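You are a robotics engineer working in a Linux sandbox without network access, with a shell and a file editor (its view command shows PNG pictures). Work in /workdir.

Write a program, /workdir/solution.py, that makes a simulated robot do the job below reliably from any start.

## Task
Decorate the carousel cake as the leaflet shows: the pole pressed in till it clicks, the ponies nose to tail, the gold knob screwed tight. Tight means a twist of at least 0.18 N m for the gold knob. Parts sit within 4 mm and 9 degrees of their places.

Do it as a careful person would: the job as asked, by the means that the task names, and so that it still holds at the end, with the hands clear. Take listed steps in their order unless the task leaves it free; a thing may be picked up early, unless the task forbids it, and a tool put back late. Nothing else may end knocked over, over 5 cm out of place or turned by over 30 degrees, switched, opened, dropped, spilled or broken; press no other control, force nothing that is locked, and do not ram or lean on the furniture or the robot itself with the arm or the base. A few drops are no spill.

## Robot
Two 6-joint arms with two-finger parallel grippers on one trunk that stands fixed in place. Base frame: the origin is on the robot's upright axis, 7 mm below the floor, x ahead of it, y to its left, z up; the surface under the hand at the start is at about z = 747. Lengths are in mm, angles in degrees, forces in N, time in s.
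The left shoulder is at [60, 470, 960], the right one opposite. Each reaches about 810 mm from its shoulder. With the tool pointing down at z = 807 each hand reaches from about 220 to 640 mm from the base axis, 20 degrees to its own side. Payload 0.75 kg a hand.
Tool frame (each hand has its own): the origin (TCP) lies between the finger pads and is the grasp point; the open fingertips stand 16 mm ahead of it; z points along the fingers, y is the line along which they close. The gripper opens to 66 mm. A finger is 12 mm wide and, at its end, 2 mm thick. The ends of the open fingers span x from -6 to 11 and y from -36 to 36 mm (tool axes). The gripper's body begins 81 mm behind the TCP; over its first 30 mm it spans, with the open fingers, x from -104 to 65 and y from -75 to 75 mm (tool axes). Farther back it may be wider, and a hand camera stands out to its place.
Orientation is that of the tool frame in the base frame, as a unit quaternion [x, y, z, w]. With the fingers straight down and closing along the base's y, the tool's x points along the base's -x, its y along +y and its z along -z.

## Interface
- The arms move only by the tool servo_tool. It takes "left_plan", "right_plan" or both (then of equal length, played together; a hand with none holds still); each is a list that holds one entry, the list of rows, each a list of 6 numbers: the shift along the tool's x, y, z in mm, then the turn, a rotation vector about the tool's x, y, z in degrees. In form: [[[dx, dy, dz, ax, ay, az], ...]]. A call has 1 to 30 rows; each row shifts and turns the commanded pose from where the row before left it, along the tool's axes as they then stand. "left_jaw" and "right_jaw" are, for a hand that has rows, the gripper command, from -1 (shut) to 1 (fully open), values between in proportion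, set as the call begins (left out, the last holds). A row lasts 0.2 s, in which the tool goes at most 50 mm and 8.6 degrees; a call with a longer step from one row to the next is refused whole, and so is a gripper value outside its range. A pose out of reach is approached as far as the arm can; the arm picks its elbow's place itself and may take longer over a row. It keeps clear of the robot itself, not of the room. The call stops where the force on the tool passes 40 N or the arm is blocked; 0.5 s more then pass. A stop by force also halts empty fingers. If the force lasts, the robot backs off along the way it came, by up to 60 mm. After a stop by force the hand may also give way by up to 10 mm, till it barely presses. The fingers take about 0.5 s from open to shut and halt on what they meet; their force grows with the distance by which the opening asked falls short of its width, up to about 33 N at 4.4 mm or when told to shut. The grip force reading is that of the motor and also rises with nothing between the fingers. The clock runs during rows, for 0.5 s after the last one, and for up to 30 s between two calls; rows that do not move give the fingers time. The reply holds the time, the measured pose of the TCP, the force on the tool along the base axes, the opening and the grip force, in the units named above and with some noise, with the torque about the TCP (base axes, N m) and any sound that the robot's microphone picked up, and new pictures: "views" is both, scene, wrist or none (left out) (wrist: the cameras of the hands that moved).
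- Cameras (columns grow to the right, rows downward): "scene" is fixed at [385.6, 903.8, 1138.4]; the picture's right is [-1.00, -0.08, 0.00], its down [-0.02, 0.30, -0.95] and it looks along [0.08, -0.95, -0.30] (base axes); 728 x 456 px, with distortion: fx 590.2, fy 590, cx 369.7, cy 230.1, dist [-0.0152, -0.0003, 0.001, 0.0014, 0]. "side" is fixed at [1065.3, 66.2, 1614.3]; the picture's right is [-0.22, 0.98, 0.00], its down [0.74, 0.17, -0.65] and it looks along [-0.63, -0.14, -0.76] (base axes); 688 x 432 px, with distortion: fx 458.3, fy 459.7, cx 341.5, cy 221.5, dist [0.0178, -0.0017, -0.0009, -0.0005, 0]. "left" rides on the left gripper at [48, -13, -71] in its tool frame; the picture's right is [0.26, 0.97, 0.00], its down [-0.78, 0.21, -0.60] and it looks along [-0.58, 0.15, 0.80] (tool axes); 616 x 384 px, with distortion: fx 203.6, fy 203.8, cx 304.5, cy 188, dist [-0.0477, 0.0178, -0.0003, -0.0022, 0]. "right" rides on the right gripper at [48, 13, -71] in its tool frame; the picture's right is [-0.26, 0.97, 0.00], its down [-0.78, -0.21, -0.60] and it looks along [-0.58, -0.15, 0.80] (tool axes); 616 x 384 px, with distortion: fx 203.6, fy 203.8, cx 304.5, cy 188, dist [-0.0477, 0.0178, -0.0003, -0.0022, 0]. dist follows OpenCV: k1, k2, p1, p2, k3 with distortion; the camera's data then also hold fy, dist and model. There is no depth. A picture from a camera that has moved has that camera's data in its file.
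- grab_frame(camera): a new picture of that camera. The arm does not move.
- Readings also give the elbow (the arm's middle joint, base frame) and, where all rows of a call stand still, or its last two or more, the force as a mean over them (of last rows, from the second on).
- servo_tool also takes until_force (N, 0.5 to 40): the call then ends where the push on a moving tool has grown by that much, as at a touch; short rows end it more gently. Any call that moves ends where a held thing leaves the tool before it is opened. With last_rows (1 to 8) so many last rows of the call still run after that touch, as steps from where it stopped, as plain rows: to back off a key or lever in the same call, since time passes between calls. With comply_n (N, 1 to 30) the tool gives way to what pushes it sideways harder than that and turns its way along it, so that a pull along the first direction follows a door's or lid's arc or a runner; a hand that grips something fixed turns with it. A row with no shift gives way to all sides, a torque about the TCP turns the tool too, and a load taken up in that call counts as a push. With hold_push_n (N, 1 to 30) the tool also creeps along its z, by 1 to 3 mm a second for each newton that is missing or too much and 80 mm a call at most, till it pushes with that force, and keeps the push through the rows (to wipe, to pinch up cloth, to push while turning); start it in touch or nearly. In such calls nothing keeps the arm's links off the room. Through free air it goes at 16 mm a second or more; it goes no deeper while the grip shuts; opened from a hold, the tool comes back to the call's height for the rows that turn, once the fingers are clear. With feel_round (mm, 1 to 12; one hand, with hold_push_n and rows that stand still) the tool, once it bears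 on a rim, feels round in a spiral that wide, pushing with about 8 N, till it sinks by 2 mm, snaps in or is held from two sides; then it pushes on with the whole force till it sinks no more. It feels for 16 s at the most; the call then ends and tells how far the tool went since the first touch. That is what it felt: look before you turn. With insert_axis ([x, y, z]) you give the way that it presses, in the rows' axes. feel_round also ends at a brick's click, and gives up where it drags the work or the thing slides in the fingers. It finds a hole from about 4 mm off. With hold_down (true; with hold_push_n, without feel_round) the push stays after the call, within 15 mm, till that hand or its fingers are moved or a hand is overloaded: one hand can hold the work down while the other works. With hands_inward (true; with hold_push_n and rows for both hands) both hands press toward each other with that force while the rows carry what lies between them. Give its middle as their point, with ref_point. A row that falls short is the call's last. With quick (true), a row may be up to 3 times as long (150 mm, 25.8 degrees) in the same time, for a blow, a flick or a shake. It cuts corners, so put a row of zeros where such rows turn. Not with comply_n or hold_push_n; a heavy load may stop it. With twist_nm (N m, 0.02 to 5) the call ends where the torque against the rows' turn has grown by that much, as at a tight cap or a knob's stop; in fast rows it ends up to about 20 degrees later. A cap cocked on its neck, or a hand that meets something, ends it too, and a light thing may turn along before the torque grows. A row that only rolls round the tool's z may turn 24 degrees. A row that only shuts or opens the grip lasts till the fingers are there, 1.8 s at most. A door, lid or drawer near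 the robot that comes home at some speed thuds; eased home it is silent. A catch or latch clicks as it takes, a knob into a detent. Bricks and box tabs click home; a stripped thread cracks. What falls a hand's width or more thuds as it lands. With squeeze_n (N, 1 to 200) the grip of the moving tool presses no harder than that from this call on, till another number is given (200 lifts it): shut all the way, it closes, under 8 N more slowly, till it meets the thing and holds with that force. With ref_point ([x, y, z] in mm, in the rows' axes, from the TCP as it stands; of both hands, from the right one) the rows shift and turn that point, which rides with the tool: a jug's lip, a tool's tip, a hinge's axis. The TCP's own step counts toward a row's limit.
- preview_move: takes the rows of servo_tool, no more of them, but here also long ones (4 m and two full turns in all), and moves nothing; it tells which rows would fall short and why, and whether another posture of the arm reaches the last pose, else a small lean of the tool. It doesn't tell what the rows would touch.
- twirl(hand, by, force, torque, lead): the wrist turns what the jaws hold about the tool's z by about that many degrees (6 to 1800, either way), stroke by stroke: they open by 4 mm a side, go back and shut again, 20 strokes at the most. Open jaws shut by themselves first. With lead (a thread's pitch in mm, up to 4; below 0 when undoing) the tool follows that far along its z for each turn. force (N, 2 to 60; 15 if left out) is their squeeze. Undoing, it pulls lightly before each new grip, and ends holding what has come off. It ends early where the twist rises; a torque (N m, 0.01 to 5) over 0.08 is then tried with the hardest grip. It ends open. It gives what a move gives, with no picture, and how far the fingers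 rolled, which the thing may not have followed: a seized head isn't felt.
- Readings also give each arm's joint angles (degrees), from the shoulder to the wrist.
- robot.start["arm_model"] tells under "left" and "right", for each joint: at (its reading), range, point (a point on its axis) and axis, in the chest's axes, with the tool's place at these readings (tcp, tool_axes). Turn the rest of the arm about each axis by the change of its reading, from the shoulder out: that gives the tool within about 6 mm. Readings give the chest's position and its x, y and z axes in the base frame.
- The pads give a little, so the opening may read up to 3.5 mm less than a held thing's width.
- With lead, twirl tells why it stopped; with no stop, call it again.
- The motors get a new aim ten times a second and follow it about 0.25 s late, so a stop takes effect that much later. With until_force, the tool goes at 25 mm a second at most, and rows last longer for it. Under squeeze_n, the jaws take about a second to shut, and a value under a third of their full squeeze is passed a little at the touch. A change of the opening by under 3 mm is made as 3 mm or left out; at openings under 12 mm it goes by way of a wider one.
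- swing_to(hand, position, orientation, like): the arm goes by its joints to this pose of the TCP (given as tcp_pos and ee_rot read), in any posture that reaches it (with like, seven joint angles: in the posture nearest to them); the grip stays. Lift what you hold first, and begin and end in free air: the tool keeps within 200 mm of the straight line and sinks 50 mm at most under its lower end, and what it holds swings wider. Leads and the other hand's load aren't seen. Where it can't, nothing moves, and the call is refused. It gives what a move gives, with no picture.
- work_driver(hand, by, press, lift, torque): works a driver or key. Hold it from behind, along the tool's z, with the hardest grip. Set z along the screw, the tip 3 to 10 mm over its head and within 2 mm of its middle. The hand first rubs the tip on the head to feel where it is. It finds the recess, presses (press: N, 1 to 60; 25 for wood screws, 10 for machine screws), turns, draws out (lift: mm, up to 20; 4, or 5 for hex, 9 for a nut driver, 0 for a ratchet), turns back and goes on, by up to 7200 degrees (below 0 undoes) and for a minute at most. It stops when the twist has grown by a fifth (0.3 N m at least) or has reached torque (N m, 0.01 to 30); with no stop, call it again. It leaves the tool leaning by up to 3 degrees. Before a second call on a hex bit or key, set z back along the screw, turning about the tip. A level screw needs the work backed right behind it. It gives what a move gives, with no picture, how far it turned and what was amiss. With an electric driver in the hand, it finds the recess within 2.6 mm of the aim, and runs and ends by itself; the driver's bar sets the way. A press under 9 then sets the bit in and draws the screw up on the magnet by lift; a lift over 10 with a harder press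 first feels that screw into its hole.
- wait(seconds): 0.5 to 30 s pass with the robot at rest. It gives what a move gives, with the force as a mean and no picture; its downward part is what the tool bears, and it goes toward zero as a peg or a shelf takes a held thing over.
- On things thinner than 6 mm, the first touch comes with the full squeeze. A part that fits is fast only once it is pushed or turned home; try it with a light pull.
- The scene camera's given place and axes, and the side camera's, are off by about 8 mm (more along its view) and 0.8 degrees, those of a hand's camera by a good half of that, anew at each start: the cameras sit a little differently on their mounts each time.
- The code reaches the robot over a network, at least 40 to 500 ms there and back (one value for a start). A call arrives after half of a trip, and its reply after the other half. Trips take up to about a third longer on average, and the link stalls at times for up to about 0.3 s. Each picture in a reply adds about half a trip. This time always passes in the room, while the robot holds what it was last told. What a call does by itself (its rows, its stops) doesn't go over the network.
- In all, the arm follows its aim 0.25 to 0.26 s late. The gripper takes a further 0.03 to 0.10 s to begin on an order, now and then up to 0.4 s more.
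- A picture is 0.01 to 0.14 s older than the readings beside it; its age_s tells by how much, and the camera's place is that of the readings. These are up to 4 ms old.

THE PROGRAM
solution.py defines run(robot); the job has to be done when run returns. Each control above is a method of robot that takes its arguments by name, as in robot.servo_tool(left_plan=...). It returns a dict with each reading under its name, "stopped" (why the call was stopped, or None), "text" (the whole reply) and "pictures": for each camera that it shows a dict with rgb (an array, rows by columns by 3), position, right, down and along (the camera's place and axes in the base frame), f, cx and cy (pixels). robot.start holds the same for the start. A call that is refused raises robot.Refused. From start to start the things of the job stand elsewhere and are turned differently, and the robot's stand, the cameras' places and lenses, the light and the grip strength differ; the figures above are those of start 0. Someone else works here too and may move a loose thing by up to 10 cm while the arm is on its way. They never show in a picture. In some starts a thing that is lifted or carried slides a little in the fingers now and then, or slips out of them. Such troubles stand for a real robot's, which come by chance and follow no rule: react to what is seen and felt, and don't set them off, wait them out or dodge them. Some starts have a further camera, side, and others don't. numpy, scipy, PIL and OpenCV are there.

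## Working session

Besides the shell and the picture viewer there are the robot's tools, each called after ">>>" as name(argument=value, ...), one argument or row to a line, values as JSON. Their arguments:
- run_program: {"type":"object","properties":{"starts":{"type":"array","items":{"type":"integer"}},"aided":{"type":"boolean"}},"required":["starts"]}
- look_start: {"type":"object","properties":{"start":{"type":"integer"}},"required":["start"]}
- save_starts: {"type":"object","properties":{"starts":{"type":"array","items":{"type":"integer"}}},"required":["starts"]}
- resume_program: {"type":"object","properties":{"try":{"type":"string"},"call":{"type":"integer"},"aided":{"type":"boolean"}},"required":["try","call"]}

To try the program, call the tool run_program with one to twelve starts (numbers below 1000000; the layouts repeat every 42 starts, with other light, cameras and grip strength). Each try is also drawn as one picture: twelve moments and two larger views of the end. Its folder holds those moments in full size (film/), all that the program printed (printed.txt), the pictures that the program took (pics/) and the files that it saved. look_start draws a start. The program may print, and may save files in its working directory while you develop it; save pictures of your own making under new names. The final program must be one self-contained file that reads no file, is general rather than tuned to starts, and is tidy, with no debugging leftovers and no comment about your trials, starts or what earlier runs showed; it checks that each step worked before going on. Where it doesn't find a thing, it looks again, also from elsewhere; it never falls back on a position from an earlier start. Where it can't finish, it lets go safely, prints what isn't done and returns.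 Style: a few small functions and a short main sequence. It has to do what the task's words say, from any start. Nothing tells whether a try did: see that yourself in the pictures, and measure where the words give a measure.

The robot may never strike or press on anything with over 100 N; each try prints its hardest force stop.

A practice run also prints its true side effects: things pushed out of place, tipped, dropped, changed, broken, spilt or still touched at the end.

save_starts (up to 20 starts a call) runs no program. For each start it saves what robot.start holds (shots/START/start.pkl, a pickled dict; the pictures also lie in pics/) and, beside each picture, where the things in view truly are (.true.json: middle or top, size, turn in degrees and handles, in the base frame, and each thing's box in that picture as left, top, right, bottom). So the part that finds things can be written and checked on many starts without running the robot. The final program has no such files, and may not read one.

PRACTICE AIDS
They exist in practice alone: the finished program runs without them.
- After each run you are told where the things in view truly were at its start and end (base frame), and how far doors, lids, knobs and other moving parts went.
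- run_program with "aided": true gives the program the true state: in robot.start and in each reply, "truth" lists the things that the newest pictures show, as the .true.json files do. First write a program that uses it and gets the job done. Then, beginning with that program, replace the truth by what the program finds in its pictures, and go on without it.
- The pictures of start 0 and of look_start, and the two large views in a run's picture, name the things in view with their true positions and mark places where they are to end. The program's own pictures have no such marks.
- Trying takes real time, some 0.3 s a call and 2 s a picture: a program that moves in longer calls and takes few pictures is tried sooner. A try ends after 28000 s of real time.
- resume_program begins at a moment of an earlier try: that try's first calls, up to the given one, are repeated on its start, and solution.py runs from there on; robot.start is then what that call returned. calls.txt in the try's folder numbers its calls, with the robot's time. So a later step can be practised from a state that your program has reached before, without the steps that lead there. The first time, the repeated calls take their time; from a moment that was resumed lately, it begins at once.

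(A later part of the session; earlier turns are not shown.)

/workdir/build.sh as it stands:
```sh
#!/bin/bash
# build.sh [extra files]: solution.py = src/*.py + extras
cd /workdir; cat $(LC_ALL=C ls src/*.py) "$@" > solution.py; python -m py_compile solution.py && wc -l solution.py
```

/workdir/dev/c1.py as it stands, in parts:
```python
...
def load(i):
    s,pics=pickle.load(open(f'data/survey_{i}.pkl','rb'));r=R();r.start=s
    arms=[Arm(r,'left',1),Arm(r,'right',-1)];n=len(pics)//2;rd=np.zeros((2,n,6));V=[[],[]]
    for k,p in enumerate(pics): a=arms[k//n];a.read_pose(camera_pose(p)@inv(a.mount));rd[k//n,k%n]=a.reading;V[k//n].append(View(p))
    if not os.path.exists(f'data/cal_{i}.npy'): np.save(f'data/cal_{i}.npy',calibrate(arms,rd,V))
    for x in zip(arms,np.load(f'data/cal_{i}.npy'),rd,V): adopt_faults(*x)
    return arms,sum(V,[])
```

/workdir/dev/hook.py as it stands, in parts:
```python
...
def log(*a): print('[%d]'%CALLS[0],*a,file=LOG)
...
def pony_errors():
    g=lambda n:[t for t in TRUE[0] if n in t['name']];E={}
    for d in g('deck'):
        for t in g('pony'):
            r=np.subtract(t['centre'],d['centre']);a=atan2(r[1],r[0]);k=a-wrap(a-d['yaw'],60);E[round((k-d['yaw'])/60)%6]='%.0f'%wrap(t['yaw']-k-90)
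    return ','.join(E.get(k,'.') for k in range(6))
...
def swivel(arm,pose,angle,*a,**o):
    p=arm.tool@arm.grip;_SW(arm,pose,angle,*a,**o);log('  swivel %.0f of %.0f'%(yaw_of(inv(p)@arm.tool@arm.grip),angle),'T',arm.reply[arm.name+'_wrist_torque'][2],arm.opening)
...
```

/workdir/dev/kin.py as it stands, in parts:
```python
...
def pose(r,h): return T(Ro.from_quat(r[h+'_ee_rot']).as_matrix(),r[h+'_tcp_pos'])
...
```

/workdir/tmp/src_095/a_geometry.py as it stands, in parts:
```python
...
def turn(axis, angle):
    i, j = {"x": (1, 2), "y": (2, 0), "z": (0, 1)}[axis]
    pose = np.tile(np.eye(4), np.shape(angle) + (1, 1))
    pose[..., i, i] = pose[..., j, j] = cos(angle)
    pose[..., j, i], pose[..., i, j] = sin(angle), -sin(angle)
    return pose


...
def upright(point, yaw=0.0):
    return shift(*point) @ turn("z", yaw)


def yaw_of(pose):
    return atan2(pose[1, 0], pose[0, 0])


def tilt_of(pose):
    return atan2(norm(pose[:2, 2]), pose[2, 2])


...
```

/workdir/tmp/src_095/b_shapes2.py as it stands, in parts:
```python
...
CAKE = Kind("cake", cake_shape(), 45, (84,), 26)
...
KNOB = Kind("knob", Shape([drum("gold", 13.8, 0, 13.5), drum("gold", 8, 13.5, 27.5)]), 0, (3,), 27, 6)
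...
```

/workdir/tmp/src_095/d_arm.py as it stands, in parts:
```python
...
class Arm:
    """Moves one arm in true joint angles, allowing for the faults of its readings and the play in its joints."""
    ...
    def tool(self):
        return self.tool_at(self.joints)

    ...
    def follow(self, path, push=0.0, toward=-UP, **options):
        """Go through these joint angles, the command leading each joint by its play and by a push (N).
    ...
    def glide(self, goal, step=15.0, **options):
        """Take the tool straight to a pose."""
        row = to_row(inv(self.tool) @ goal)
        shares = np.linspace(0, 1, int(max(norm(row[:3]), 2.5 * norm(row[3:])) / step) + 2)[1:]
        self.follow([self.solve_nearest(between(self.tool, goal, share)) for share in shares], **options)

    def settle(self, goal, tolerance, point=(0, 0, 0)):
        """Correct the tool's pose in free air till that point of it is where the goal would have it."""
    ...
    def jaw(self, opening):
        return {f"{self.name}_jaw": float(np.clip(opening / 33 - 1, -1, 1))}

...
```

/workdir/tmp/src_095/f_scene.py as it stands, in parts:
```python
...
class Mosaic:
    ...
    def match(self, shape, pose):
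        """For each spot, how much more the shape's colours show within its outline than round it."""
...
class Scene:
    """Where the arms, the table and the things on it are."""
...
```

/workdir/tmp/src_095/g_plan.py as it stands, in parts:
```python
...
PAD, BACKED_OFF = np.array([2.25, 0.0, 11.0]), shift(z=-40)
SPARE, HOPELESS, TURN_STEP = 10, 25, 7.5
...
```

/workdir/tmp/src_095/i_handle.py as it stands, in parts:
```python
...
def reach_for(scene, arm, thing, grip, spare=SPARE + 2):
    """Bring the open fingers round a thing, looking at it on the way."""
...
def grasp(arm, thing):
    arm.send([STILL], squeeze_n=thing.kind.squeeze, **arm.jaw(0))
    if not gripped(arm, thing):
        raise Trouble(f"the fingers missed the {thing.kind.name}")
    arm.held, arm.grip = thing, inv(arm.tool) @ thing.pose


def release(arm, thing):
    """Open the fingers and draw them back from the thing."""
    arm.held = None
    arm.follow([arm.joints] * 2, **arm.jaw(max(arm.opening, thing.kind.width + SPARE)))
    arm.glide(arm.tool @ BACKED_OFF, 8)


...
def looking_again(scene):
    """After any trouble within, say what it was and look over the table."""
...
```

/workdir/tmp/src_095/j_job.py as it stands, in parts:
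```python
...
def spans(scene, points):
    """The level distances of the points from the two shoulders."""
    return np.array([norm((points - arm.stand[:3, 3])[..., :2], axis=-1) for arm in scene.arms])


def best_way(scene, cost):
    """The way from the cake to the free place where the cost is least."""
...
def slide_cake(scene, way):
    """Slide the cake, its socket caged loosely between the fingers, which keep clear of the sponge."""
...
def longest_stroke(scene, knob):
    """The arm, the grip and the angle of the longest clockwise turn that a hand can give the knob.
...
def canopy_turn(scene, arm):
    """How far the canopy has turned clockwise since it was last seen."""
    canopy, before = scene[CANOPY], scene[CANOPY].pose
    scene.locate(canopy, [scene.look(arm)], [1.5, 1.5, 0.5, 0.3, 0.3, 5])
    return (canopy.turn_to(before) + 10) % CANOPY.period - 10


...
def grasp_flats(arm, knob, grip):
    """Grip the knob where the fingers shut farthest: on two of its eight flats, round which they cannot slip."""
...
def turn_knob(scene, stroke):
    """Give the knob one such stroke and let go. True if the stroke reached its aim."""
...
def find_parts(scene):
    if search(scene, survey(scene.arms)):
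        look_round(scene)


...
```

```bash
cd /workdir && sed -n '/^class Arm/,$p' src/d_arm.py | sed -n 1,190p; python - <<'E'
import glob,re,numpy as np
for r in sorted(glob.glob('/workdir/runs/096_*')):
    L=open(r+'/log.txt').read().splitlines();T={int(l.split()[0]):float(l.split()[1]) for l in open(r+'/calls.txt') if l[0].isdigit()}
    out=[]
    for i,l in enumerate(L):
        m=re.match(r'\[(\d+)\] +swivel (\S+) of (\S+) T (\S+) (\S+)',l)
        if m and float(m[5])>20:
            n=int(m[1]);c=float([x for x in L[i:i+5] if 'canopy turned' in x][0].split()[3])
            if abs(c)>1.5 or m[3]=='23': out.append('%s %.1fs c%.0f'%(m[2],T[n]-T[n-1],c))
    print(r[-3:],'; '.join(out), [l.split(' ',2)[2] for l in L if 'STROKE' in l][-1])
E
```

```text
class Arm:
    """Moves one arm in true joint angles, allowing for the faults of its readings and the play in its joints."""

    def __init__(self, robot, name, side):
        self.robot, self.name, self.side = robot, name, side
        self.shoulder, self.tips, self.faults = shift(60, 470 * side, 960), np.eye(4), 0 * FAULT_SPREAD
        self.held, self.grip = None, None   # the thing in the hand, and its pose in the tool's frame
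        self.snags = []                     # the tool's poses at which this step has failed, each with a cost
        self.made_up = np.zeros(6)          # the sum of the joints' misses that have been made up for
        self.note(robot.start)
        self.command, self.heard = self.reading, ""
        self.mount = inv(self.shoulder @ link_poses(self.reading)[1]) @ camera_pose(robot.start["pictures"][name])

    def note(self, reply):
        joints = np.delete(reply[f"{self.name}_joint angles"], 2) * [-self.side, 1, 1, -self.side, 1, -self.side]
        rounding = reply[f"{self.name}_tcp_pos"] - (self.shoulder @ link_poses(joints)[1])[:3, 3]
        self.reading = joints + np.linalg.pinv(leverage(joints)) @ rounding
        self.opening, self.reply = reply[f"{self.name}_grip_width"], reply

    def camera_at(self, reading, faults):
        flange = link_poses(reading + joint_error(faults, reading))[1]
        return self.shoulder @ from_row(faults[6:]) @ flange @ self.mount @ from_row(faults)

    @property
    def stand(self):
        return self.shoulder @ from_row(self.faults[6:])

    @property
    def joints(self):
        return self.reading + joint_error(self.faults, self.reading)

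    @property
    def tool(self):
        return self.tool_at(self.joints)

    def tool_at(self, joints):
        return self.stand @ link_poses(joints)[1] @ self.tips

    def solve(self, tools):
        return solve_joints(inv(self.stand) @ tools @ inv(self.tips))

    def solve_nearest(self, tool, reach=603):
        return solve_joints(within_reach(inv(self.stand) @ tool @ inv(self.tips), reach))

    def bodies(self, joints, opening, camera=True):
        return [(hand_shape(round(opening), self.side * camera), self.tool_at(joints)),
                (FOREARM_SHAPE, self.stand @ link_poses(joints)[0])]

    def send(self, rows, **options):
        for first in range(0, len(rows), 30):
            plan = [np.round(rows[first:first + 30], 4).tolist()]
            self.note(self.robot.servo_tool(**{f"{self.name}_plan": plan}, **options))
            self.heard += self.reply.get("heard", "")
            stop = self.reply["stopped"] or "fell short" * ("out of reach" in self.reply["text"])
            if stop:
                self.command = self.reading
                if "torque" in stop:
                    return
                self.give_up(stop)

    def give_up(self, reason):
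        self.snags.append((self.tool, 6))
        raise Trouble(f"the {self.name} arm {reason}")

    def follow(self, path, push=0.0, toward=-UP, **options):
        """Go through these joint angles, the command leading each joint by its play and by a push (N).

        Without a push the tool is taken to be in free air, and what it misses its aim by is made up for later.
        """
        path = np.vstack([self.reading, path - joint_error(self.faults, np.array(path))])
        give = push * np.degrees(np.degrees(toward @ leverage(path[-1]) / 1000) / JOINT_STIFFNESS)
        commands = [self.command]
        for joints, step in zip(path[1:], np.diff(path, axis=0)):
            commands += stretch(commands[-1], joints + give + joint_play(joints) * np.clip(step / 0.1, -1, 1), 48, 8.3)
        poses = link_poses(commands)[1]
        self.send([to_row(inv(a) @ b) for a, b in zip(poses, poses[1:])], **options)
        if not self.reply["stopped"]:
            miss = (0 if push else 0.5) * np.clip(path[-1] - self.reading, -1, 1)
            self.command, self.made_up = commands[-1] - miss, self.made_up + miss

    def sweep(self, waypoints, **options):
        """Go by the joints from waypoint to waypoint, slowing down at each."""
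        path = [self.joints]
        for joints in waypoints:
            path += stretch(path[-1], joints, 38, 7)
            path.insert(-1, 0.25 * path[-2] + 0.75 * joints)
        self.follow(path[1:], **options)

    def glide(self, goal, step=15.0, **options):
        """Take the tool straight to a pose."""
        row = to_row(inv(self.tool) @ goal)
        shares = np.linspace(0, 1, int(max(norm(row[:3]), 2.5 * norm(row[3:])) / step) + 2)[1:]
        self.follow([self.solve_nearest(between(self.tool, goal, share)) for share in shares], **options)

    def settle(self, goal, tolerance, point=(0, 0, 0)):
        """Correct the tool's pose in free air till that point of it is where the goal would have it."""
        made_up = self.made_up
        for limit in (np.inf, np.inf, np.inf, 15, 12, 10, 8):
            error = norm((apply(goal, point) - apply(self.tool, point)) * [1, 1, 0.5])
            if error < tolerance:
                break
            if error > limit:
                self.command = self.command + self.made_up - made_up   # so that the next move stops pushing
                self.give_up("is held back")
            self.glide(goal)

    def jaw(self, opening):
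        return {f"{self.name}_jaw": float(np.clip(opening / 33 - 1, -1, 1))}

    def snap(self):
        picture = self.robot.grab_frame(camera=self.name)["pictures"][self.name]
        self.reading = solve_joints(within_reach(inv(self.shoulder) @ camera_pose(picture) @ inv(self.mount), 605.5))
        return View(picture, self.camera_at(self.reading, self.faults), self.bodies(self.joints, self.opening, False))
436 -24 3.9s c10; -44 3.2s c22; 23 2.0s c-9; 38 2.1s c-3; -24 3.6s c5; -44 3.6s c21; 22 2.0s c-5; 38 2.0s c-2; 23 2.0s c0 left lean 0 322.5
453 -24 3.8s c3; -45 3.3s c19; 3 1.4s c-0; 23 2.2s c-6; -24 3.7s c2; -23 6.6s c14; -45 3.7s c24; 2 1.5s c-0; 2 1.5s c0; 39 2.1s c-5; 23 2.2s c-0 right lean 35 157.5
458 -24 4.8s c2; -24 5.5s c15; -45 3.5s c22; 2 1.4s c0; 23 2.1s c-7; -24 3.6s c2; -24 4.8s c16; -45 3.5s c22; 3 1.3s c-0; 4 1.4s c-1; 39 2.0s c-3; 23 1.6s c0 left lean 35 135.0
504 -24 5.3s c9; -45 3.7s c21; 2 1.4s c-1; 4 1.4s c-1; 23 2.2s c-4; -24 5.7s c8; -45 4.1s c22; 23 2.0s c-8; 39 2.6s c-2; 23 1.7s c0 left lean 35 142.5
507 -24 5.3s c4; -44 4.0s c22; 23 2.1s c-6; -23 5.6s c3; -45 4.5s c22; 3 1.5s c-0; 23 2.1s c-5; 23 1.6s c0 left lean 28 157.5
513 -24 3.8s c3; -44 4.2s c24; 6 1.5s c-1; 22 2.0s c-8; -24 3.6s c3; -44 4.4s c26; 23 2.0s c-8; 23 2.0s c-0 right lean 7 195.0
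516 -24 4.3s c3; -45 4.2s c23; 3 1.5s c-1; 23 2.2s c-5; -24 3.8s c2; -45 3.8s c20; 4 1.6s c0; 22 2.2s c-8; 23 2.2s c0 left lean 35 142.5
522 -24 4.9s c13; -44 4.6s c26; 2 1.6s c1; 5 1.6s c-1; 23 2.2s c-4; -24 6.1s c12; -45 4.3s c22; 3 1.6s c-0; 23 2.1s c-6; 23 2.3s c-0 right lean 35 127.5
531 -23 6.8s c7; -45 4.8s c25; 23 2.4s c-6; -24 5.2s c8; -44 4.4s c24; 4 1.8s c-1; 23 2.3s c-7; 22 2.4s c-0 right lean 21 165.0Traceback (most recent call last):
  File "<stdin>", line 8, in <module>
IndexError: list index out of range
```

```bash
cd /workdir && cat > dev/tw5.py <<'E'


_ST=stretch
def _RUN(robot):
    global stretch
    scene = Scene([Arm(robot, "left", 1), Arm(robot, "right", -1)])
    R=open('res.txt','w',buffering=1)
    try:
        find_parts(scene);home=scene[CAKE].place
        way=best_way(scene,lambda p:spans(scene,p).max(0)+100*np.maximum(norm(p-home,axis=1)-38,0))
        if norm(way)>15:
            with looking_again(scene): slide_cake(scene,way)
        for step in (set_pole,set_deck,set_barrel,set_ponies,set_canopy,screw_knob): step(scene)
        knob=scene[KNOB]
        def E():
            robot.grab_frame(camera='scene');return pony_errors()
        V=dict(A=(38,7.7,dict(push=1.5,twist_nm=5)),B=(38,7.7,dict(push=12,twist_nm=5)),C=(35.9,12,dict(push=1.5,quick=True)),D=(45,7,dict(push=12,twist_nm=.44)))
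        first=int(abs(sum(robot.start['left_joint angles']))*10)%4
        for k in range(4):
            v='ACBD'[(first+k)%4];total,step,opt=V[v]
            knob.pose=upright(knob.place);arm,grip,angle=longest_stroke(scene,knob);grip=turn("z",(45+total-angle)/2)@grip
            reach_for(scene,arm,knob,grip);pose=knob.pose=upright(knob.place);grasp_flats(arm,knob,grip)
            canopy_turn(scene,arm);e=E();t=robot.wait(seconds=.5)['t']
            if v=='C': stretch=lambda a,b,x,y:_ST(a,b,3*x,3*y)
            swivel(arm,pose,-total,step,**opt);stretch=_ST;t=arm.reply['t']-t;o=arm.opening
            c=canopy_turn(scene,arm)
            print(v,k,'lean %.0f t%.1f c%.0f o%.1f'%(180-tilt_of(grip),t,c,o),e,'->',E(),end=' ',file=R)
            held=0;g=arm.grip
            for thr in (.18,.23,.28,.33):
                now=pose@turn('z',yaw_of(inv(pose)@arm.tool@g)+(2 if thr==.18 else -1.5))
                arm.follow([arm.joints]*2,**arm.jaw(KNOB.width+SPARE));arm.glide(now@turn('z',3)@inv(g));arm.glide(now@inv(g));arm.settle(now@inv(g),1,PAD)
                grasp(arm,knob);arm.grip=g
                swivel(arm,now,23,8,push=1.5,twist_nm=thr)
                if not arm.reply['stopped']: break
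                held=thr
            print('held',held,arm.heard,file=R)
            if k<3:
                now=pose@turn('z',yaw_of(inv(pose)@arm.tool@g));swivel(arm,now,max(3,12-yaw_of(inv(pose)@now)),2,push=1.5)
            canopy_turn(scene,arm);release(arm,knob)
            if k<3: any(turn_knob(scene, wind) for _ in range(5))
    except Trouble as t: print('test ended:',t)
E
./build.sh dev/hook.py dev/tw5.py; grep -n "def stretch" -A8 src/*.py; python - <<'E'
import pickle,glob
print(pickle.load(open('/workdir/shots/0/start.pkl','rb')).keys())
E
nproc
```

```text
1975 solution.py
src/d_arm.py:36:def stretch(start, end, length, angle):
src/d_arm.py-37-    """Even steps of the joints, in none of which the tool goes or turns farther than that."""
src/d_arm.py-38-    poses = link_poses(np.linspace(start, end, 9))[1]
src/d_arm.py-39-    rows = np.array([to_row(inv(a) @ b) for a, b in zip(poses, poses[1:])])
src/d_arm.py-40-    steps = 8 * max(norm(rows[:, :3], axis=1).max() / length, norm(rows[:, 3:], axis=1).max() / angle)
src/d_arm.py-41-    return list(np.linspace(start, end, int(steps) + 2)[1:])
src/d_arm.py-42-
src/d_arm.py-43-
src/d_arm.py-44-class Arm:
dict_keys(['stopped', 'text', 't', 'left_tcp_pos', 'left_ee_rot', 'left_force', 'left_wrist_torque', 'left_grip_width', 'left_grip_force', 'left_joint angles', 'left_elbow', 'right_tcp_pos', 'right_ee_rot', 'right_force', 'right_wrist_torque', 'right_grip_width', 'right_grip_force', 'right_joint angles', 'right_elbow', 'chest position', 'chest axes', 'pictures', 'arm_model'])
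2
```

>>> run_program(
  starts=[436,507,531,513,504,445,453,456,458,516,522,534],
  aided=true,
)

```text
start 436: the program ran to its end; ended at 1205 s after 812 calls; force stops 0; side effects: none; picture: runs/097_start436/film.png
truly, at the start (base frame, mm): carousel ring cake middle [414.0, 40.0, 791.0], turned -88.0 degrees; carousel deck middle [498.0, 305.0, 754.0], turned -98.0 degrees; carousel barrel middle [370.0, -416.0, 782.0], turned -12.0 degrees; white sugar pony middle [497.0, -160.0, 791.0], turned -85.0 degrees; pink sugar pony middle [448.0, -242.0, 791.0], turned -85.0 degrees; white sugar pony middle [510.0, -316.0, 791.0], turned -85.0 degrees; pink sugar pony middle [503.0, -238.0, 791.0], turned -85.0 degrees; white sugar pony middle [454.0, -320.0, 791.0], turned -85.0 degrees; pink sugar pony middle [441.0, -165.0, 791.0], turned -85.0 degrees; striped canopy middle [294.0, 295.0, 764.0], turned -68.0 degrees; blue flag middle [516.0, 467.0, 778.0], turned -64.0 degrees; pink meringue middle [310.0, -187.0, 760.0], turned -13.0 degrees; yellow meringue middle [288.0, -238.0, 760.0], turned 35.0 degrees; pink meringue middle [492.0, -412.0, 760.0], turned 0.0 degrees; yellow meringue middle [634.0, -270.0, 760.0], turned 90.0 degrees; pink meringue middle [369.0, -210.0, 760.0], turned 30.0 degrees
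truly, at the end (base frame, mm): carousel ring cake middle [380.0, 23.0, 791.0], turned -88.0 degrees; carousel deck middle [381.0, 23.0, 857.0], turned 20.0 degrees; carousel barrel middle [381.0, 23.0, 900.0], turned 82.0 degrees; white sugar pony middle [377.0, -28.0, 892.0], turned -7.0 degrees; pink sugar pony middle [388.0, 72.0, 892.0], turned 173.0 degrees; white sugar pony middle [334.0, 55.0, 892.0], turned -131.0 degrees; pink sugar pony middle [329.0, -2.0, 892.0], turned -84.0 degrees; white sugar pony middle [436.0, 45.0, 892.0], turned 95.0 degrees; pink sugar pony middle [428.0, -9.0, 892.0], turned 36.0 degrees; striped canopy middle [380.0, 23.0, 954.0], turned -9.0 degrees; blue flag middle [517.0, 466.0, 778.0], turned -64.0 degrees; pink meringue middle [310.0, -187.0, 760.0], turned -13.0 degrees; yellow meringue middle [288.0, -238.0, 760.0], turned 35.0 degrees; pink meringue middle [492.0, -412.0, 760.0], turned 0.0 degrees; yellow meringue middle [634.0, -270.0, 760.0], turned 90.0 degrees; pink meringue middle [369.0, -210.0, 760.0], turned 30.0 degrees

start 507: the program ran to its end; ended at 1290 s after 833 calls; force stops 0; side effects: none; picture: runs/097_start507/film.png
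truly, at the start (base frame, mm): carousel ring cake middle [458.0, 52.0, 785.0], turned -87.0 degrees; carousel deck middle [520.0, 306.0, 749.0], turned -73.0 degrees; carousel barrel middle [697.0, -395.0, 776.0], turned -84.0 degrees; white sugar pony middle [582.0, -147.0, 785.0], turned -94.0 degrees; pink sugar pony middle [521.0, -221.0, 785.0], turned -94.0 degrees; white sugar pony middle [571.0, -302.0, 785.0], turned -94.0 degrees; pink sugar pony middle [576.0, -224.0, 785.0], turned -94.0 degrees; white sugar pony middle [516.0, -299.0, 785.0], turned -94.0 degrees; pink sugar pony middle [526.0, -143.0, 785.0], turned -94.0 degrees; striped canopy middle [325.0, 296.0, 758.0], turned -86.0 degrees; blue flag middle [402.0, 449.0, 772.0], turned -68.0 degrees; pink meringue middle [443.0, -385.0, 755.0], turned 180.0 degrees; yellow meringue middle [441.0, -169.0, 755.0], turned -134.0 degrees; pink meringue middle [283.0, -387.0, 755.0], turned 44.0 degrees; yellow meringue middle [258.0, -30.0, 755.0], turned 52.0 degrees; pink meringue middle [414.0, -284.0, 755.0], turned 89.0 degrees
truly, at the end (base frame, mm): carousel ring cake middle [424.0, 35.0, 785.0], turned -89.0 degrees; carousel deck middle [423.0, 35.0, 851.0], turned -6.0 degrees; carousel barrel middle [423.0, 35.0, 894.0], turned -30.0 degrees; white sugar pony middle [452.0, -15.0, 886.0], turned 10.0 degrees; pink sugar pony middle [395.0, 84.0, 886.0], turned -140.0 degrees; white sugar pony middle [364.0, 40.0, 886.0], turned -111.0 degrees; pink sugar pony middle [395.0, -15.0, 886.0], turned -50.0 degrees; white sugar pony middle [452.0, 84.0, 886.0], turned 146.0 degrees; pink sugar pony middle [480.0, 35.0, 886.0], turned 70.0 degrees; striped canopy middle [424.0, 34.0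, 948.0], turned -13.0 degrees; blue flag middle [402.0, 449.0, 772.0], turned -68.0 degrees; pink meringue middle [443.0, -385.0, 755.0], turned 180.0 degrees; yellow meringue middle [441.0, -169.0, 755.0], turned -134.0 degrees; pink meringue middle [283.0, -387.0, 755.0], turned 44.0 degrees; yellow meringue middle [258.0, -30.0, 755.0], turned 52.0 degrees; pink meringue middle [414.0, -284.0, 755.0], turned 89.0 degrees

start 531: the program ran to its end; ended at 1411 s after 791 calls; force stops 0; side effects: none; picture: runs/097_start531/film.png
truly, at the start (base frame, mm): carousel ring cake middle [500.0, -104.0, 782.0], turned -89.0 degrees; carousel deck middle [570.0, 145.0, 745.0], turned -84.0 degrees; carousel barrel middle [352.0, -608.0, 773.0], turned 33.0 degrees; white sugar pony middle [549.0, -307.0, 782.0], turned -91.0 degrees; pink sugar pony middle [492.0, -384.0, 782.0], turned -91.0 degrees; white sugar pony middle [548.0, -463.0, 782.0], turned -91.0 degrees; pink sugar pony middle [548.0, -385.0, 782.0], turned -91.0 degrees; white sugar pony middle [492.0, -462.0, 782.0], turned -91.0 degrees; pink sugar pony middle [493.0, -306.0, 782.0], turned -91.0 degrees; striped canopy middle [346.0, 188.0, 755.0], turned -65.0 degrees; blue flag middle [632.0, 290.0, 768.0], turned -88.0 degrees; pink meringue middle [265.0, -429.0, 751.0], turned -102.0 degrees; yellow meringue middle [437.0, -362.0, 751.0], turned -134.0 degrees; pink meringue middle [660.0, -508.0, 751.0], turned 76.0 degrees; yellow meringue middle [428.0, -505.0, 751.0], turned -24.0 degrees; pink meringue middle [404.0, -554.0, 751.0], turned -136.0 degrees
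truly, at the end (base frame, mm): carousel ring cake middle [460.0, -89.0, 782.0], turned -92.0 degrees; carousel deck middle [461.0, -89.0, 847.0], turned -159.0 degrees; carousel barrel middle [460.0, -89.0, 891.0], turned -54.0 degrees; white sugar pony middle [458.0, -140.0, 882.0], turned 5.0 degrees; pink sugar pony middle [465.0, -32.0, 882.0], turned 156.0 degrees; white sugar pony middle [414.0, -52.0, 883.0], turned -144.0 degrees; pink sugar pony middle [409.0, -114.0, 882.0], turned -84.0 degrees; white sugar pony middle [507.0, -66.0, 882.0], turned 125.0 degrees; pink sugar pony middle [504.0, -117.0, 882.0], turned 37.0 degrees; striped canopy middle [460.0, -89.0, 945.0], turned -11.0 degrees; blue flag middle [632.0, 290.0, 768.0], turned -88.0 degrees; pink meringue middle [265.0, -429.0, 751.0], turned -102.0 degrees; yellow meringue middle [437.0, -362.0, 751.0], turned -134.0 degrees; pink meringue middle [660.0, -508.0, 751.0], turned 76.0 degrees; yellow meringue middle [428.0, -505.0, 751.0], turned -24.0 degrees; pink meringue middle [404.0, -554.0, 751.0], turned -136.0 degrees

start 513: the program ran to its end; ended at 1317 s after 832 calls; force stops 0; side effects: none; picture: runs/097_start513/film.png
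truly, at the start (base frame, mm): carousel ring cake middle [464.0, -115.0, 794.0], turned -97.0 degrees; carousel deck middle [623.0, 124.0, 758.0], turned -103.0 degrees; carousel barrel middle [403.0, -316.0, 785.0], turned -7.0 degrees; white sugar pony middle [558.0, -347.0, 794.0], turned -93.0 degrees; pink sugar pony middle [498.0, -422.0, 794.0], turned -93.0 degrees; white sugar pony middle [550.0, -503.0, 794.0], turned -93.0 degrees; pink sugar pony middle [554.0, -425.0, 794.0], turned -93.0 degrees; white sugar pony middle [494.0, -500.0, 794.0], turned -93.0 degrees; pink sugar pony middle [502.0, -344.0, 794.0], turned -93.0 degrees; striped canopy middle [444.0, 149.0, 767.0], turned -100.0 degrees; blue flag middle [531.0, 282.0, 781.0], turned -117.0 degrees; pink meringue middle [393.0, -359.0, 764.0], turned 179.0 degrees; yellow meringue middle [306.0, -311.0, 764.0], turned -4.0 degrees; pink meringue middle [255.0, -323.0, 764.0], turned 31.0 degrees; yellow meringue middle [261.0, -76.0, 764.0], turned -93.0 degrees; pink meringue middle [425.0, -475.0, 764.0], turned -77.0 degrees
truly, at the end (base frame, mm): carousel ring cake middle [449.0, -76.0, 794.0], turned -98.0 degrees; carousel deck middle [449.0, -77.0, 860.0], turned -175.0 degrees; carousel barrel middle [449.0, -76.0, 903.0], turned -13.0 degrees; white sugar pony middle [430.0, -131.0, 895.0], turned -40.0 degrees; pink sugar pony middle [473.0, -22.0, 895.0], turned 140.0 degrees; white sugar pony middle [415.0, -38.0, 895.0], turned -130.0 degrees; pink sugar pony middle [393.0, -87.0, 895.0], turned -100.0 degrees; white sugar pony middle [505.0, -66.0, 895.0], turned 80.0 degrees; pink sugar pony middle [483.0, -116.0, 895.0], turned 25.0 degrees; striped canopy middle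 [449.0, -76.0, 957.0], turned 110.0 degrees; blue flag middle [531.0, 282.0, 781.0], turned -116.0 degrees; pink meringue middle [393.0, -359.0, 764.0], turned 179.0 degrees; yellow meringue middle [306.0, -311.0, 764.0], turned -4.0 degrees; pink meringue middle [255.0, -323.0, 764.0], turned 31.0 degrees; yellow meringue middle [261.0, -76.0, 764.0], turned -93.0 degrees; pink meringue middle [425.0, -475.0, 764.0], turned -77.0 degrees
Looking again: the white pony does not go into its place.

start 504: the program ran to its end; ended at 1222 s after 781 calls; force stops 0; side effects: none; picture: runs/097_start504/film.png
truly, at the start (base frame, mm): carousel ring cake middle [463.0, 12.0, 783.0], turned -93.0 degrees; carousel deck middle [540.0, 260.0, 747.0], turned -80.0 degrees; carousel barrel middle [664.0, -274.0, 774.0], turned -166.0 degrees; white sugar pony middle [557.0, -197.0, 783.0], turned -99.0 degrees; pink sugar pony middle [490.0, -266.0, 783.0], turned -99.0 degrees; white sugar pony middle [534.0, -352.0, 783.0], turned -99.0 degrees; pink sugar pony middle [545.0, -274.0, 783.0], turned -98.0 degrees; white sugar pony middle [478.0, -343.0, 783.0], turned -99.0 degrees; pink sugar pony middle [501.0, -189.0, 783.0], turned -99.0 degrees; striped canopy middle [345.0, 285.0, 756.0], turned -89.0 degrees; blue flag middle [564.0, 381.0, 770.0], turned -89.0 degrees; pink meringue middle [281.0, 133.0, 753.0], turned 30.0 degrees; yellow meringue middle [293.0, -310.0, 753.0], turned 137.0 degrees; pink meringue middle [275.0, -403.0, 753.0], turned -35.0 degrees; yellow meringue middle [417.0, -240.0, 753.0], turned -134.0 degrees; pink meringue middle [381.0, -177.0, 753.0], turned -171.0 degrees
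truly, at the end (base frame, mm): carousel ring cake middle [421.0, 22.0, 783.0], turned -96.0 degrees; carousel deck middle [421.0, 22.0, 849.0], turned -134.0 degrees; carousel barrel middle [421.0, 22.0, 892.0], turned -127.0 degrees; white sugar pony middle [440.0, -26.0, 884.0], turned 27.0 degrees; pink sugar pony middle [402.0, 70.0, 884.0], turned -161.0 degrees; white sugar pony middle [365.0, 31.0, 884.0], turned -101.0 degrees; pink sugar pony middle [477.0, 13.0, 884.0], turned 67.0 degrees; white sugar pony middle [462.0, 65.0, 884.0], turned 120.0 degrees; pink sugar pony middle [380.0, -21.0, 884.0], turned -45.0 degrees; striped canopy middle [421.0, 23.0, 946.0], turned 146.0 degrees; blue flag middle [565.0, 381.0, 770.0], turned -89.0 degrees; pink meringue middle [281.0, 133.0, 753.0], turned 30.0 degrees; yellow meringue middle [293.0, -310.0, 753.0], turned 137.0 degrees; pink meringue middle [275.0, -403.0, 753.0], turned -35.0 degrees; yellow meringue middle [417.0, -240.0, 753.0], turned -134.0 degrees; pink meringue middle [381.0, -177.0, 753.0], turned -171.0 degrees

start 445: the program ran to its end; ended at 1228 s after 853 calls; force stops 0; side effects: none; picture: runs/097_start445/film.png
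truly, at the start (base frame, mm): carousel ring cake middle [447.0, -29.0, 780.0], turned -98.0 degrees; carousel deck middle [532.0, 261.0, 744.0], turned -94.0 degrees; carousel barrel middle [365.0, -371.0, 771.0], turned 144.0 degrees; white sugar pony middle [501.0, -235.0, 780.0], turned -93.0 degrees; pink sugar pony middle [441.0, -309.0, 780.0], turned -93.0 degrees; white sugar pony middle [492.0, -391.0, 780.0], turned -93.0 degrees; pink sugar pony middle [497.0, -313.0, 780.0], turned -93.0 degrees; white sugar pony middle [436.0, -387.0, 780.0], turned -93.0 degrees; pink sugar pony middle [446.0, -232.0, 780.0], turned -93.0 degrees; striped canopy middle [332.0, 303.0, 754.0], turned -97.0 degrees; blue flag middle [607.0, 376.0, 767.0], turned -101.0 degrees; pink meringue middle [364.0, -293.0, 750.0], turned -63.0 degrees; yellow meringue middle [288.0, -425.0, 750.0], turned 116.0 degrees; pink meringue middle [575.0, -243.0, 750.0], turned 137.0 degrees; yellow meringue middle [256.0, -244.0, 750.0], turned -134.0 degrees; pink meringue middle [382.0, -461.0, 750.0], turned -143.0 degrees
truly, at the end (base frame, mm): carousel ring cake middle [415.0, -12.0, 780.0], turned -99.0 degrees; carousel deck middle [415.0, -12.0, 846.0], turned 138.0 degrees; carousel barrel middle [415.0, -12.0, 890.0], turned -89.0 degrees; white sugar pony middle [409.0, -64.0, 881.0], turned -3.0 degrees; pink sugar pony middle [421.0, 39.0, 881.0], turned 173.0 degrees; white sugar pony middle [373.0, 18.0, 881.0], turned -127.0 degrees; pink sugar pony middle [363.0, -35.0, 881.0], turned -77.0 degrees; white sugar pony middle [462.0, 9.0, 881.0], turned 123.0 degrees; pink sugar pony middle [461.0, -46.0, 881.0], turned 33.0 degrees; striped canopy middle [415.0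, -13.0, 944.0], turned -47.0 degrees; blue flag middle [605.0, 376.0, 767.0], turned -101.0 degrees; pink meringue middle [364.0, -293.0, 750.0], turned -63.0 degrees; yellow meringue middle [288.0, -425.0, 750.0], turned 116.0 degrees; pink meringue middle [575.0, -243.0, 750.0], turned 137.0 degrees; yellow meringue middle [256.0, -244.0, 750.0], turned -134.0 degrees; pink meringue middle [382.0, -461.0, 750.0], turned -143.0 degrees

start 453: the program ran to its end; ended at 1282 s after 788 calls; force stops 0; side effects: none; picture: runs/097_start453/film.png
truly, at the start (base frame, mm): carousel ring cake middle [466.0, -47.0, 779.0], turned -94.0 degrees; carousel deck middle [554.0, 211.0, 743.0], turned -89.0 degrees; carousel barrel middle [408.0, -303.0, 770.0], turned 69.0 degrees; white sugar pony middle [560.0, -269.0, 779.0], turned -93.0 degrees; pink sugar pony middle [500.0, -344.0, 779.0], turned -93.0 degrees; white sugar pony middle [552.0, -425.0, 779.0], turned -93.0 degrees; pink sugar pony middle [556.0, -347.0, 779.0], turned -93.0 degrees; white sugar pony middle [496.0, -422.0, 779.0], turned -93.0 degrees; pink sugar pony middle [504.0, -266.0, 779.0], turned -93.0 degrees; striped canopy middle [380.0, 261.0, 752.0], turned -93.0 degrees; blue flag middle [623.0, 337.0, 766.0], turned -79.0 degrees; pink meringue middle [422.0, -489.0, 749.0], turned -37.0 degrees; yellow meringue middle [288.0, -417.0, 749.0], turned 109.0 degrees; pink meringue middle [299.0, -300.0, 749.0], turned 78.0 degrees; yellow meringue middle [267.0, -466.0, 749.0], turned -150.0 degrees; pink meringue middle [499.0, -506.0, 749.0], turned -5.0 degrees
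truly, at the end (base frame, mm): carousel ring cake middle [426.0, -31.0, 779.0], turned -98.0 degrees; carousel deck middle [426.0, -32.0, 845.0], turned -147.0 degrees; carousel barrel middle [427.0, -32.0, 888.0], turned -177.0 degrees; white sugar pony middle [434.0, -83.0, 880.0], turned 8.0 degrees; pink sugar pony middle [418.0, 24.0, 880.0], turned 175.0 degrees; white sugar pony middle [373.0, -11.0, 880.0], turned -132.0 degrees; pink sugar pony middle [377.0, -65.0, 880.0], turned -72.0 degrees; white sugar pony middle [471.0, 4.0, 880.0], turned 108.0 degrees; pink sugar pony middle [480.0, -53.0, 880.0], turned 49.0 degrees; striped canopy middle [426.0, -31.0, 942.0], turned -44.0 degrees; blue flag middle [621.0, 337.0, 766.0], turned -79.0 degrees; pink meringue middle [422.0, -489.0, 749.0], turned -37.0 degrees; yellow meringue middle [288.0, -417.0, 749.0], turned 109.0 degrees; pink meringue middle [299.0, -300.0, 749.0], turned 78.0 degrees; yellow meringue middle [267.0, -466.0, 749.0], turned -150.0 degrees; pink meringue middle [499.0, -506.0, 749.0], turned -5.0 degrees

start 456: the program ran to its end; ended at 1593 s after 1039 calls; force stops 0; side effects: none; picture: runs/097_start456/film.png
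truly, at the start (base frame, mm): carousel ring cake middle [517.0, -47.0, 792.0], turned -95.0 degrees; carousel deck middle [614.0, 201.0, 756.0], turned -85.0 degrees; carousel barrel middle [403.0, -558.0, 783.0], turned -155.0 degrees; white sugar pony middle [585.0, -290.0, 792.0], turned -93.0 degrees; pink sugar pony middle [526.0, -365.0, 792.0], turned -93.0 degrees; white sugar pony middle [578.0, -446.0, 792.0], turned -93.0 degrees; pink sugar pony middle [582.0, -368.0, 792.0], turned -93.0 degrees; white sugar pony middle [522.0, -443.0, 792.0], turned -93.0 degrees; pink sugar pony middle [529.0, -287.0, 792.0], turned -93.0 degrees; striped canopy middle [404.0, 233.0, 765.0], turned -94.0 degrees; blue flag middle [744.0, 320.0, 779.0], turned -100.0 degrees; pink meringue middle [453.0, -383.0, 762.0], turned -99.0 degrees; yellow meringue middle [389.0, -232.0, 762.0], turned -72.0 degrees; pink meringue middle [294.0, -375.0, 762.0], turned -135.0 degrees; yellow meringue middle [324.0, -216.0, 762.0], turned 89.0 degrees; pink meringue middle [473.0, -238.0, 762.0], turned 110.0 degrees
truly, at the end (base frame, mm): carousel ring cake middle [476.0, -33.0, 792.0], turned -99.0 degrees; carousel deck middle [476.0, -33.0, 858.0], turned -95.0 degrees; carousel barrel middle [476.0, -33.0, 901.0], turned 122.0 degrees; white sugar pony middle [477.0, -84.0, 893.0], turned 1.0 degrees; pink sugar pony middle [476.0, 19.0, 893.0], turned -176.0 degrees; white sugar pony middle [427.0, -5.0, 893.0], turned -140.0 degrees; pink sugar pony middle [432.0, -59.0, 893.0], turned -50.0 degrees; white sugar pony middle [520.0, -6.0, 893.0], turned 128.0 degrees; pink sugar pony middle [521.0, -58.0, 893.0], turned 60.0 degrees; striped canopy middle [476.0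, -32.0, 955.0], turned 79.0 degrees; blue flag middle [744.0, 320.0, 779.0], turned -100.0 degrees; pink meringue middle [453.0, -383.0, 762.0], turned -99.0 degrees; yellow meringue middle [389.0, -232.0, 762.0], turned -72.0 degrees; pink meringue middle [294.0, -375.0, 762.0], turned -135.0 degrees; yellow meringue middle [324.0, -216.0, 762.0], turned 89.0 degrees; pink meringue middle [473.0, -238.0, 762.0], turned 110.0 degrees
Looking again: the white pony does not go into its place.

start 458: the program ran to its end; ended at 1194 s after 825 calls; force stops 0; side effects: none; picture: runs/097_start458/film.png
truly, at the start (base frame, mm): carousel ring cake middle [478.0, -4.0, 777.0], turned -86.0 degrees; carousel deck middle [534.0, 270.0, 740.0], turned -81.0 degrees; carousel barrel middle [467.0, -356.0, 768.0], turned -128.0 degrees; white sugar pony middle [617.0, -194.0, 777.0], turned -81.0 degrees; pink sugar pony middle [575.0, -280.0, 777.0], turned -81.0 degrees; white sugar pony middle [643.0, -348.0, 777.0], turned -81.0 degrees; pink sugar pony middle [630.0, -271.0, 777.0], turned -81.0 degrees; white sugar pony middle [587.0, -357.0, 777.0], turned -81.0 degrees; pink sugar pony middle [562.0, -203.0, 777.0], turned -81.0 degrees; striped canopy middle [347.0, 245.0, 750.0], turned -84.0 degrees; blue flag middle [540.0, 401.0, 764.0], turned -85.0 degrees; pink meringue middle [328.0, -194.0, 746.0], turned 22.0 degrees; yellow meringue middle [403.0, -317.0, 746.0], turned 104.0 degrees; pink meringue middle [392.0, -200.0, 746.0], turned 1.0 degrees; yellow meringue middle [408.0, -388.0, 746.0], turned 74.0 degrees; pink meringue middle [451.0, -197.0, 746.0], turned -136.0 degrees
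truly, at the end (base frame, mm): carousel ring cake middle [438.0, 10.0, 777.0], turned -88.0 degrees; carousel deck middle [438.0, 10.0, 843.0], turned 148.0 degrees; carousel barrel middle [438.0, 10.0, 886.0], turned -30.0 degrees; white sugar pony middle [441.0, -42.0, 878.0], turned 3.0 degrees; pink sugar pony middle [440.0, 69.0, 878.0], turned 163.0 degrees; white sugar pony middle [397.0, 35.0, 878.0], turned -107.0 degrees; pink sugar pony middle [395.0, -19.0, 878.0], turned -59.0 degrees; white sugar pony middle [486.0, 41.0, 878.0], turned 126.0 degrees; pink sugar pony middle [485.0, -13.0, 878.0], turned 73.0 degrees; striped canopy middle [438.0, 9.0, 940.0], turned 123.0 degrees; blue flag middle [539.0, 401.0, 763.0], turned -85.0 degrees; pink meringue middle [328.0, -194.0, 746.0], turned 22.0 degrees; yellow meringue middle [403.0, -317.0, 746.0], turned 104.0 degrees; pink meringue middle [392.0, -200.0, 746.0], turned 1.0 degrees; yellow meringue middle [408.0, -388.0, 746.0], turned 74.0 degrees; pink meringue middle [451.0, -197.0, 746.0], turned -136.0 degrees

start 516: the program ran to its end; ended at 1386 s after 853 calls; force stops 0; side effects: none; picture: runs/097_start516/film.png
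truly, at the start (base frame, mm): carousel ring cake middle [487.0, 26.0, 795.0], turned -92.0 degrees; carousel deck middle [544.0, 300.0, 758.0], turned -90.0 degrees; carousel barrel middle [378.0, -286.0, 786.0], turned 63.0 degrees; white sugar pony middle [560.0, -172.0, 795.0], turned -91.0 degrees; pink sugar pony middle [502.0, -248.0, 795.0], turned -91.0 degrees; white sugar pony middle [556.0, -327.0, 795.0], turned -91.0 degrees; pink sugar pony middle [558.0, -250.0, 795.0], turned -91.0 degrees; white sugar pony middle [500.0, -326.0, 795.0], turned -91.0 degrees; pink sugar pony middle [504.0, -170.0, 795.0], turned -91.0 degrees; striped canopy middle [345.0, 307.0, 768.0], turned -88.0 degrees; blue flag middle [558.0, 444.0, 781.0], turned -83.0 degrees; pink meringue middle [337.0, -348.0, 764.0], turned -42.0 degrees; yellow meringue middle [492.0, -468.0, 764.0], turned 80.0 degrees; pink meringue middle [352.0, -148.0, 764.0], turned -83.0 degrees; yellow meringue middle [405.0, -147.0, 764.0], turned 92.0 degrees; pink meringue middle [275.0, -434.0, 764.0], turned -81.0 degrees
truly, at the end (base frame, mm): carousel ring cake middle [437.0, 43.0, 795.0], turned -101.0 degrees; carousel deck middle [438.0, 43.0, 860.0], turned 170.0 degrees; carousel barrel middle [438.0, 43.0, 904.0], turned -158.0 degrees; white sugar pony middle [460.0, -3.0, 895.0], turned 20.0 degrees; pink sugar pony middle [417.0, 99.0, 895.0], turned -175.0 degrees; white sugar pony middle [386.0, 47.0, 895.0], turned -87.0 degrees; pink sugar pony middle [409.0, 1.0, 895.0], turned -31.0 degrees; white sugar pony middle [467.0, 86.0, 895.0], turned 131.0 degrees; pink sugar pony middle [489.0, 39.0, 895.0], turned 82.0 degrees; striped canopy middle [437.0, 43.0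, 958.0], turned 157.0 degrees; blue flag middle [558.0, 444.0, 781.0], turned -83.0 degrees; pink meringue middle [337.0, -348.0, 764.0], turned -42.0 degrees; yellow meringue middle [492.0, -468.0, 764.0], turned 80.0 degrees; pink meringue middle [352.0, -148.0, 764.0], turned -83.0 degrees; yellow meringue middle [405.0, -147.0, 764.0], turned 92.0 degrees; pink meringue middle [275.0, -434.0, 764.0], turned -81.0 degrees

start 522: the program ran to its end; ended at 1408 s after 864 calls; force stops 0; side effects: none; picture: runs/097_start522/film.png
truly, at the start (base frame, mm): carousel ring cake middle [490.0, -31.0, 777.0], turned -94.0 degrees; carousel deck middle [589.0, 223.0, 740.0], turned -89.0 degrees; carousel barrel middle [336.0, -348.0, 768.0], turned -58.0 degrees; white sugar pony middle [582.0, -231.0, 777.0], turned -89.0 degrees; pink sugar pony middle [528.0, -310.0, 777.0], turned -89.0 degrees; white sugar pony middle [585.0, -387.0, 777.0], turned -89.0 degrees; pink sugar pony middle [584.0, -309.0, 777.0], turned -89.0 degrees; white sugar pony middle [529.0, -388.0, 777.0], turned -89.0 degrees; pink sugar pony middle [526.0, -232.0, 777.0], turned -89.0 degrees; striped canopy middle [391.0, 233.0, 750.0], turned -107.0 degrees; blue flag middle [562.0, 375.0, 763.0], turned -110.0 degrees; pink meringue middle [508.0, -508.0, 746.0], turned -8.0 degrees; yellow meringue middle [463.0, -297.0, 746.0], turned -16.0 degrees; pink meringue middle [433.0, -490.0, 746.0], turned -8.0 degrees; yellow meringue middle [400.0, -243.0, 746.0], turned -175.0 degrees; pink meringue middle [305.0, -446.0, 746.0], turned 160.0 degrees
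truly, at the end (base frame, mm): carousel ring cake middle [450.0, -16.0, 777.0], turned -95.0 degrees; carousel deck middle [451.0, -17.0, 842.0], turned -163.0 degrees; carousel barrel middle [450.0, -17.0, 886.0], turned 40.0 degrees; white sugar pony middle [444.0, -68.0, 878.0], turned -15.0 degrees; pink sugar pony middle [461.0, 31.0, 878.0], turned -178.0 degrees; white sugar pony middle [409.0, 14.0, 878.0], turned -118.0 degrees; pink sugar pony middle [397.0, -37.0, 878.0], turned -76.0 degrees; white sugar pony middle [503.0, 5.0, 878.0], turned 92.0 degrees; pink sugar pony middle [492.0, -48.0, 878.0], turned 52.0 degrees; striped canopy middle [450.0, -16.0, 940.0], turned -54.0 degrees; blue flag middle [562.0, 375.0, 763.0], turned -110.0 degrees; pink meringue middle [508.0, -508.0, 746.0], turned -8.0 degrees; yellow meringue middle [463.0, -297.0, 746.0], turned -16.0 degrees; pink meringue middle [433.0, -490.0, 746.0], turned -8.0 degrees; yellow meringue middle [400.0, -243.0, 746.0], turned -175.0 degrees; pink meringue middle [305.0, -446.0, 746.0], turned 160.0 degrees

start 534: the program ran to its end; ended at 1172 s after 853 calls; force stops 0; side effects: none; picture: runs/097_start534/film.png
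truly, at the start (base frame, mm): carousel ring cake middle [528.0, -97.0, 781.0], turned -89.0 degrees; carousel deck middle [605.0, 194.0, 745.0], turned -88.0 degrees; carousel barrel middle [747.0, -425.0, 772.0], turned -106.0 degrees; white sugar pony middle [618.0, -310.0, 781.0], turned -88.0 degrees; pink sugar pony middle [564.0, -390.0, 781.0], turned -88.0 degrees; white sugar pony middle [622.0, -466.0, 781.0], turned -88.0 degrees; pink sugar pony middle [620.0, -388.0, 781.0], turned -88.0 degrees; white sugar pony middle [566.0, -468.0, 781.0], turned -88.0 degrees; pink sugar pony middle [562.0, -312.0, 781.0], turned -88.0 degrees; striped canopy middle [381.0, 173.0, 755.0], turned -84.0 degrees; blue flag middle [548.0, 331.0, 768.0], turned -87.0 degrees; pink meringue middle [428.0, -553.0, 751.0], turned -74.0 degrees; yellow meringue middle [343.0, -269.0, 751.0], turned -78.0 degrees; pink meringue middle [629.0, -574.0, 751.0], turned -54.0 degrees; yellow meringue middle [491.0, -314.0, 751.0], turned 52.0 degrees; pink meringue middle [411.0, -340.0, 751.0], turned -120.0 degrees
truly, at the end (base frame, mm): carousel ring cake middle [490.0, -84.0, 781.0], turned -93.0 degrees; carousel deck middle [490.0, -84.0, 847.0], turned -78.0 degrees; carousel barrel middle [490.0, -84.0, 891.0], turned -82.0 degrees; white sugar pony middle [505.0, -133.0, 882.0], turned 26.0 degrees; pink sugar pony middle [475.0, -34.0, 882.0], turned -170.0 degrees; white sugar pony middle [439.0, -72.0, 882.0], turned -109.0 degrees; pink sugar pony middle [451.0, -125.0, 882.0], turned -57.0 degrees; white sugar pony middle [525.0, -46.0, 882.0], turned 129.0 degrees; pink sugar pony middle [540.0, -96.0, 882.0], turned 69.0 degrees; striped canopy middle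 [490.0, -83.0, 944.0], turned 135.0 degrees; blue flag middle [548.0, 331.0, 768.0], turned -87.0 degrees; pink meringue middle [428.0, -553.0, 751.0], turned -74.0 degrees; yellow meringue middle [343.0, -269.0, 751.0], turned -78.0 degrees; pink meringue middle [629.0, -574.0, 751.0], turned -54.0 degrees; yellow meringue middle [491.0, -314.0, 751.0], turned 52.0 degrees; pink meringue middle [411.0, -340.0, 751.0], turned -120.0 degrees
```

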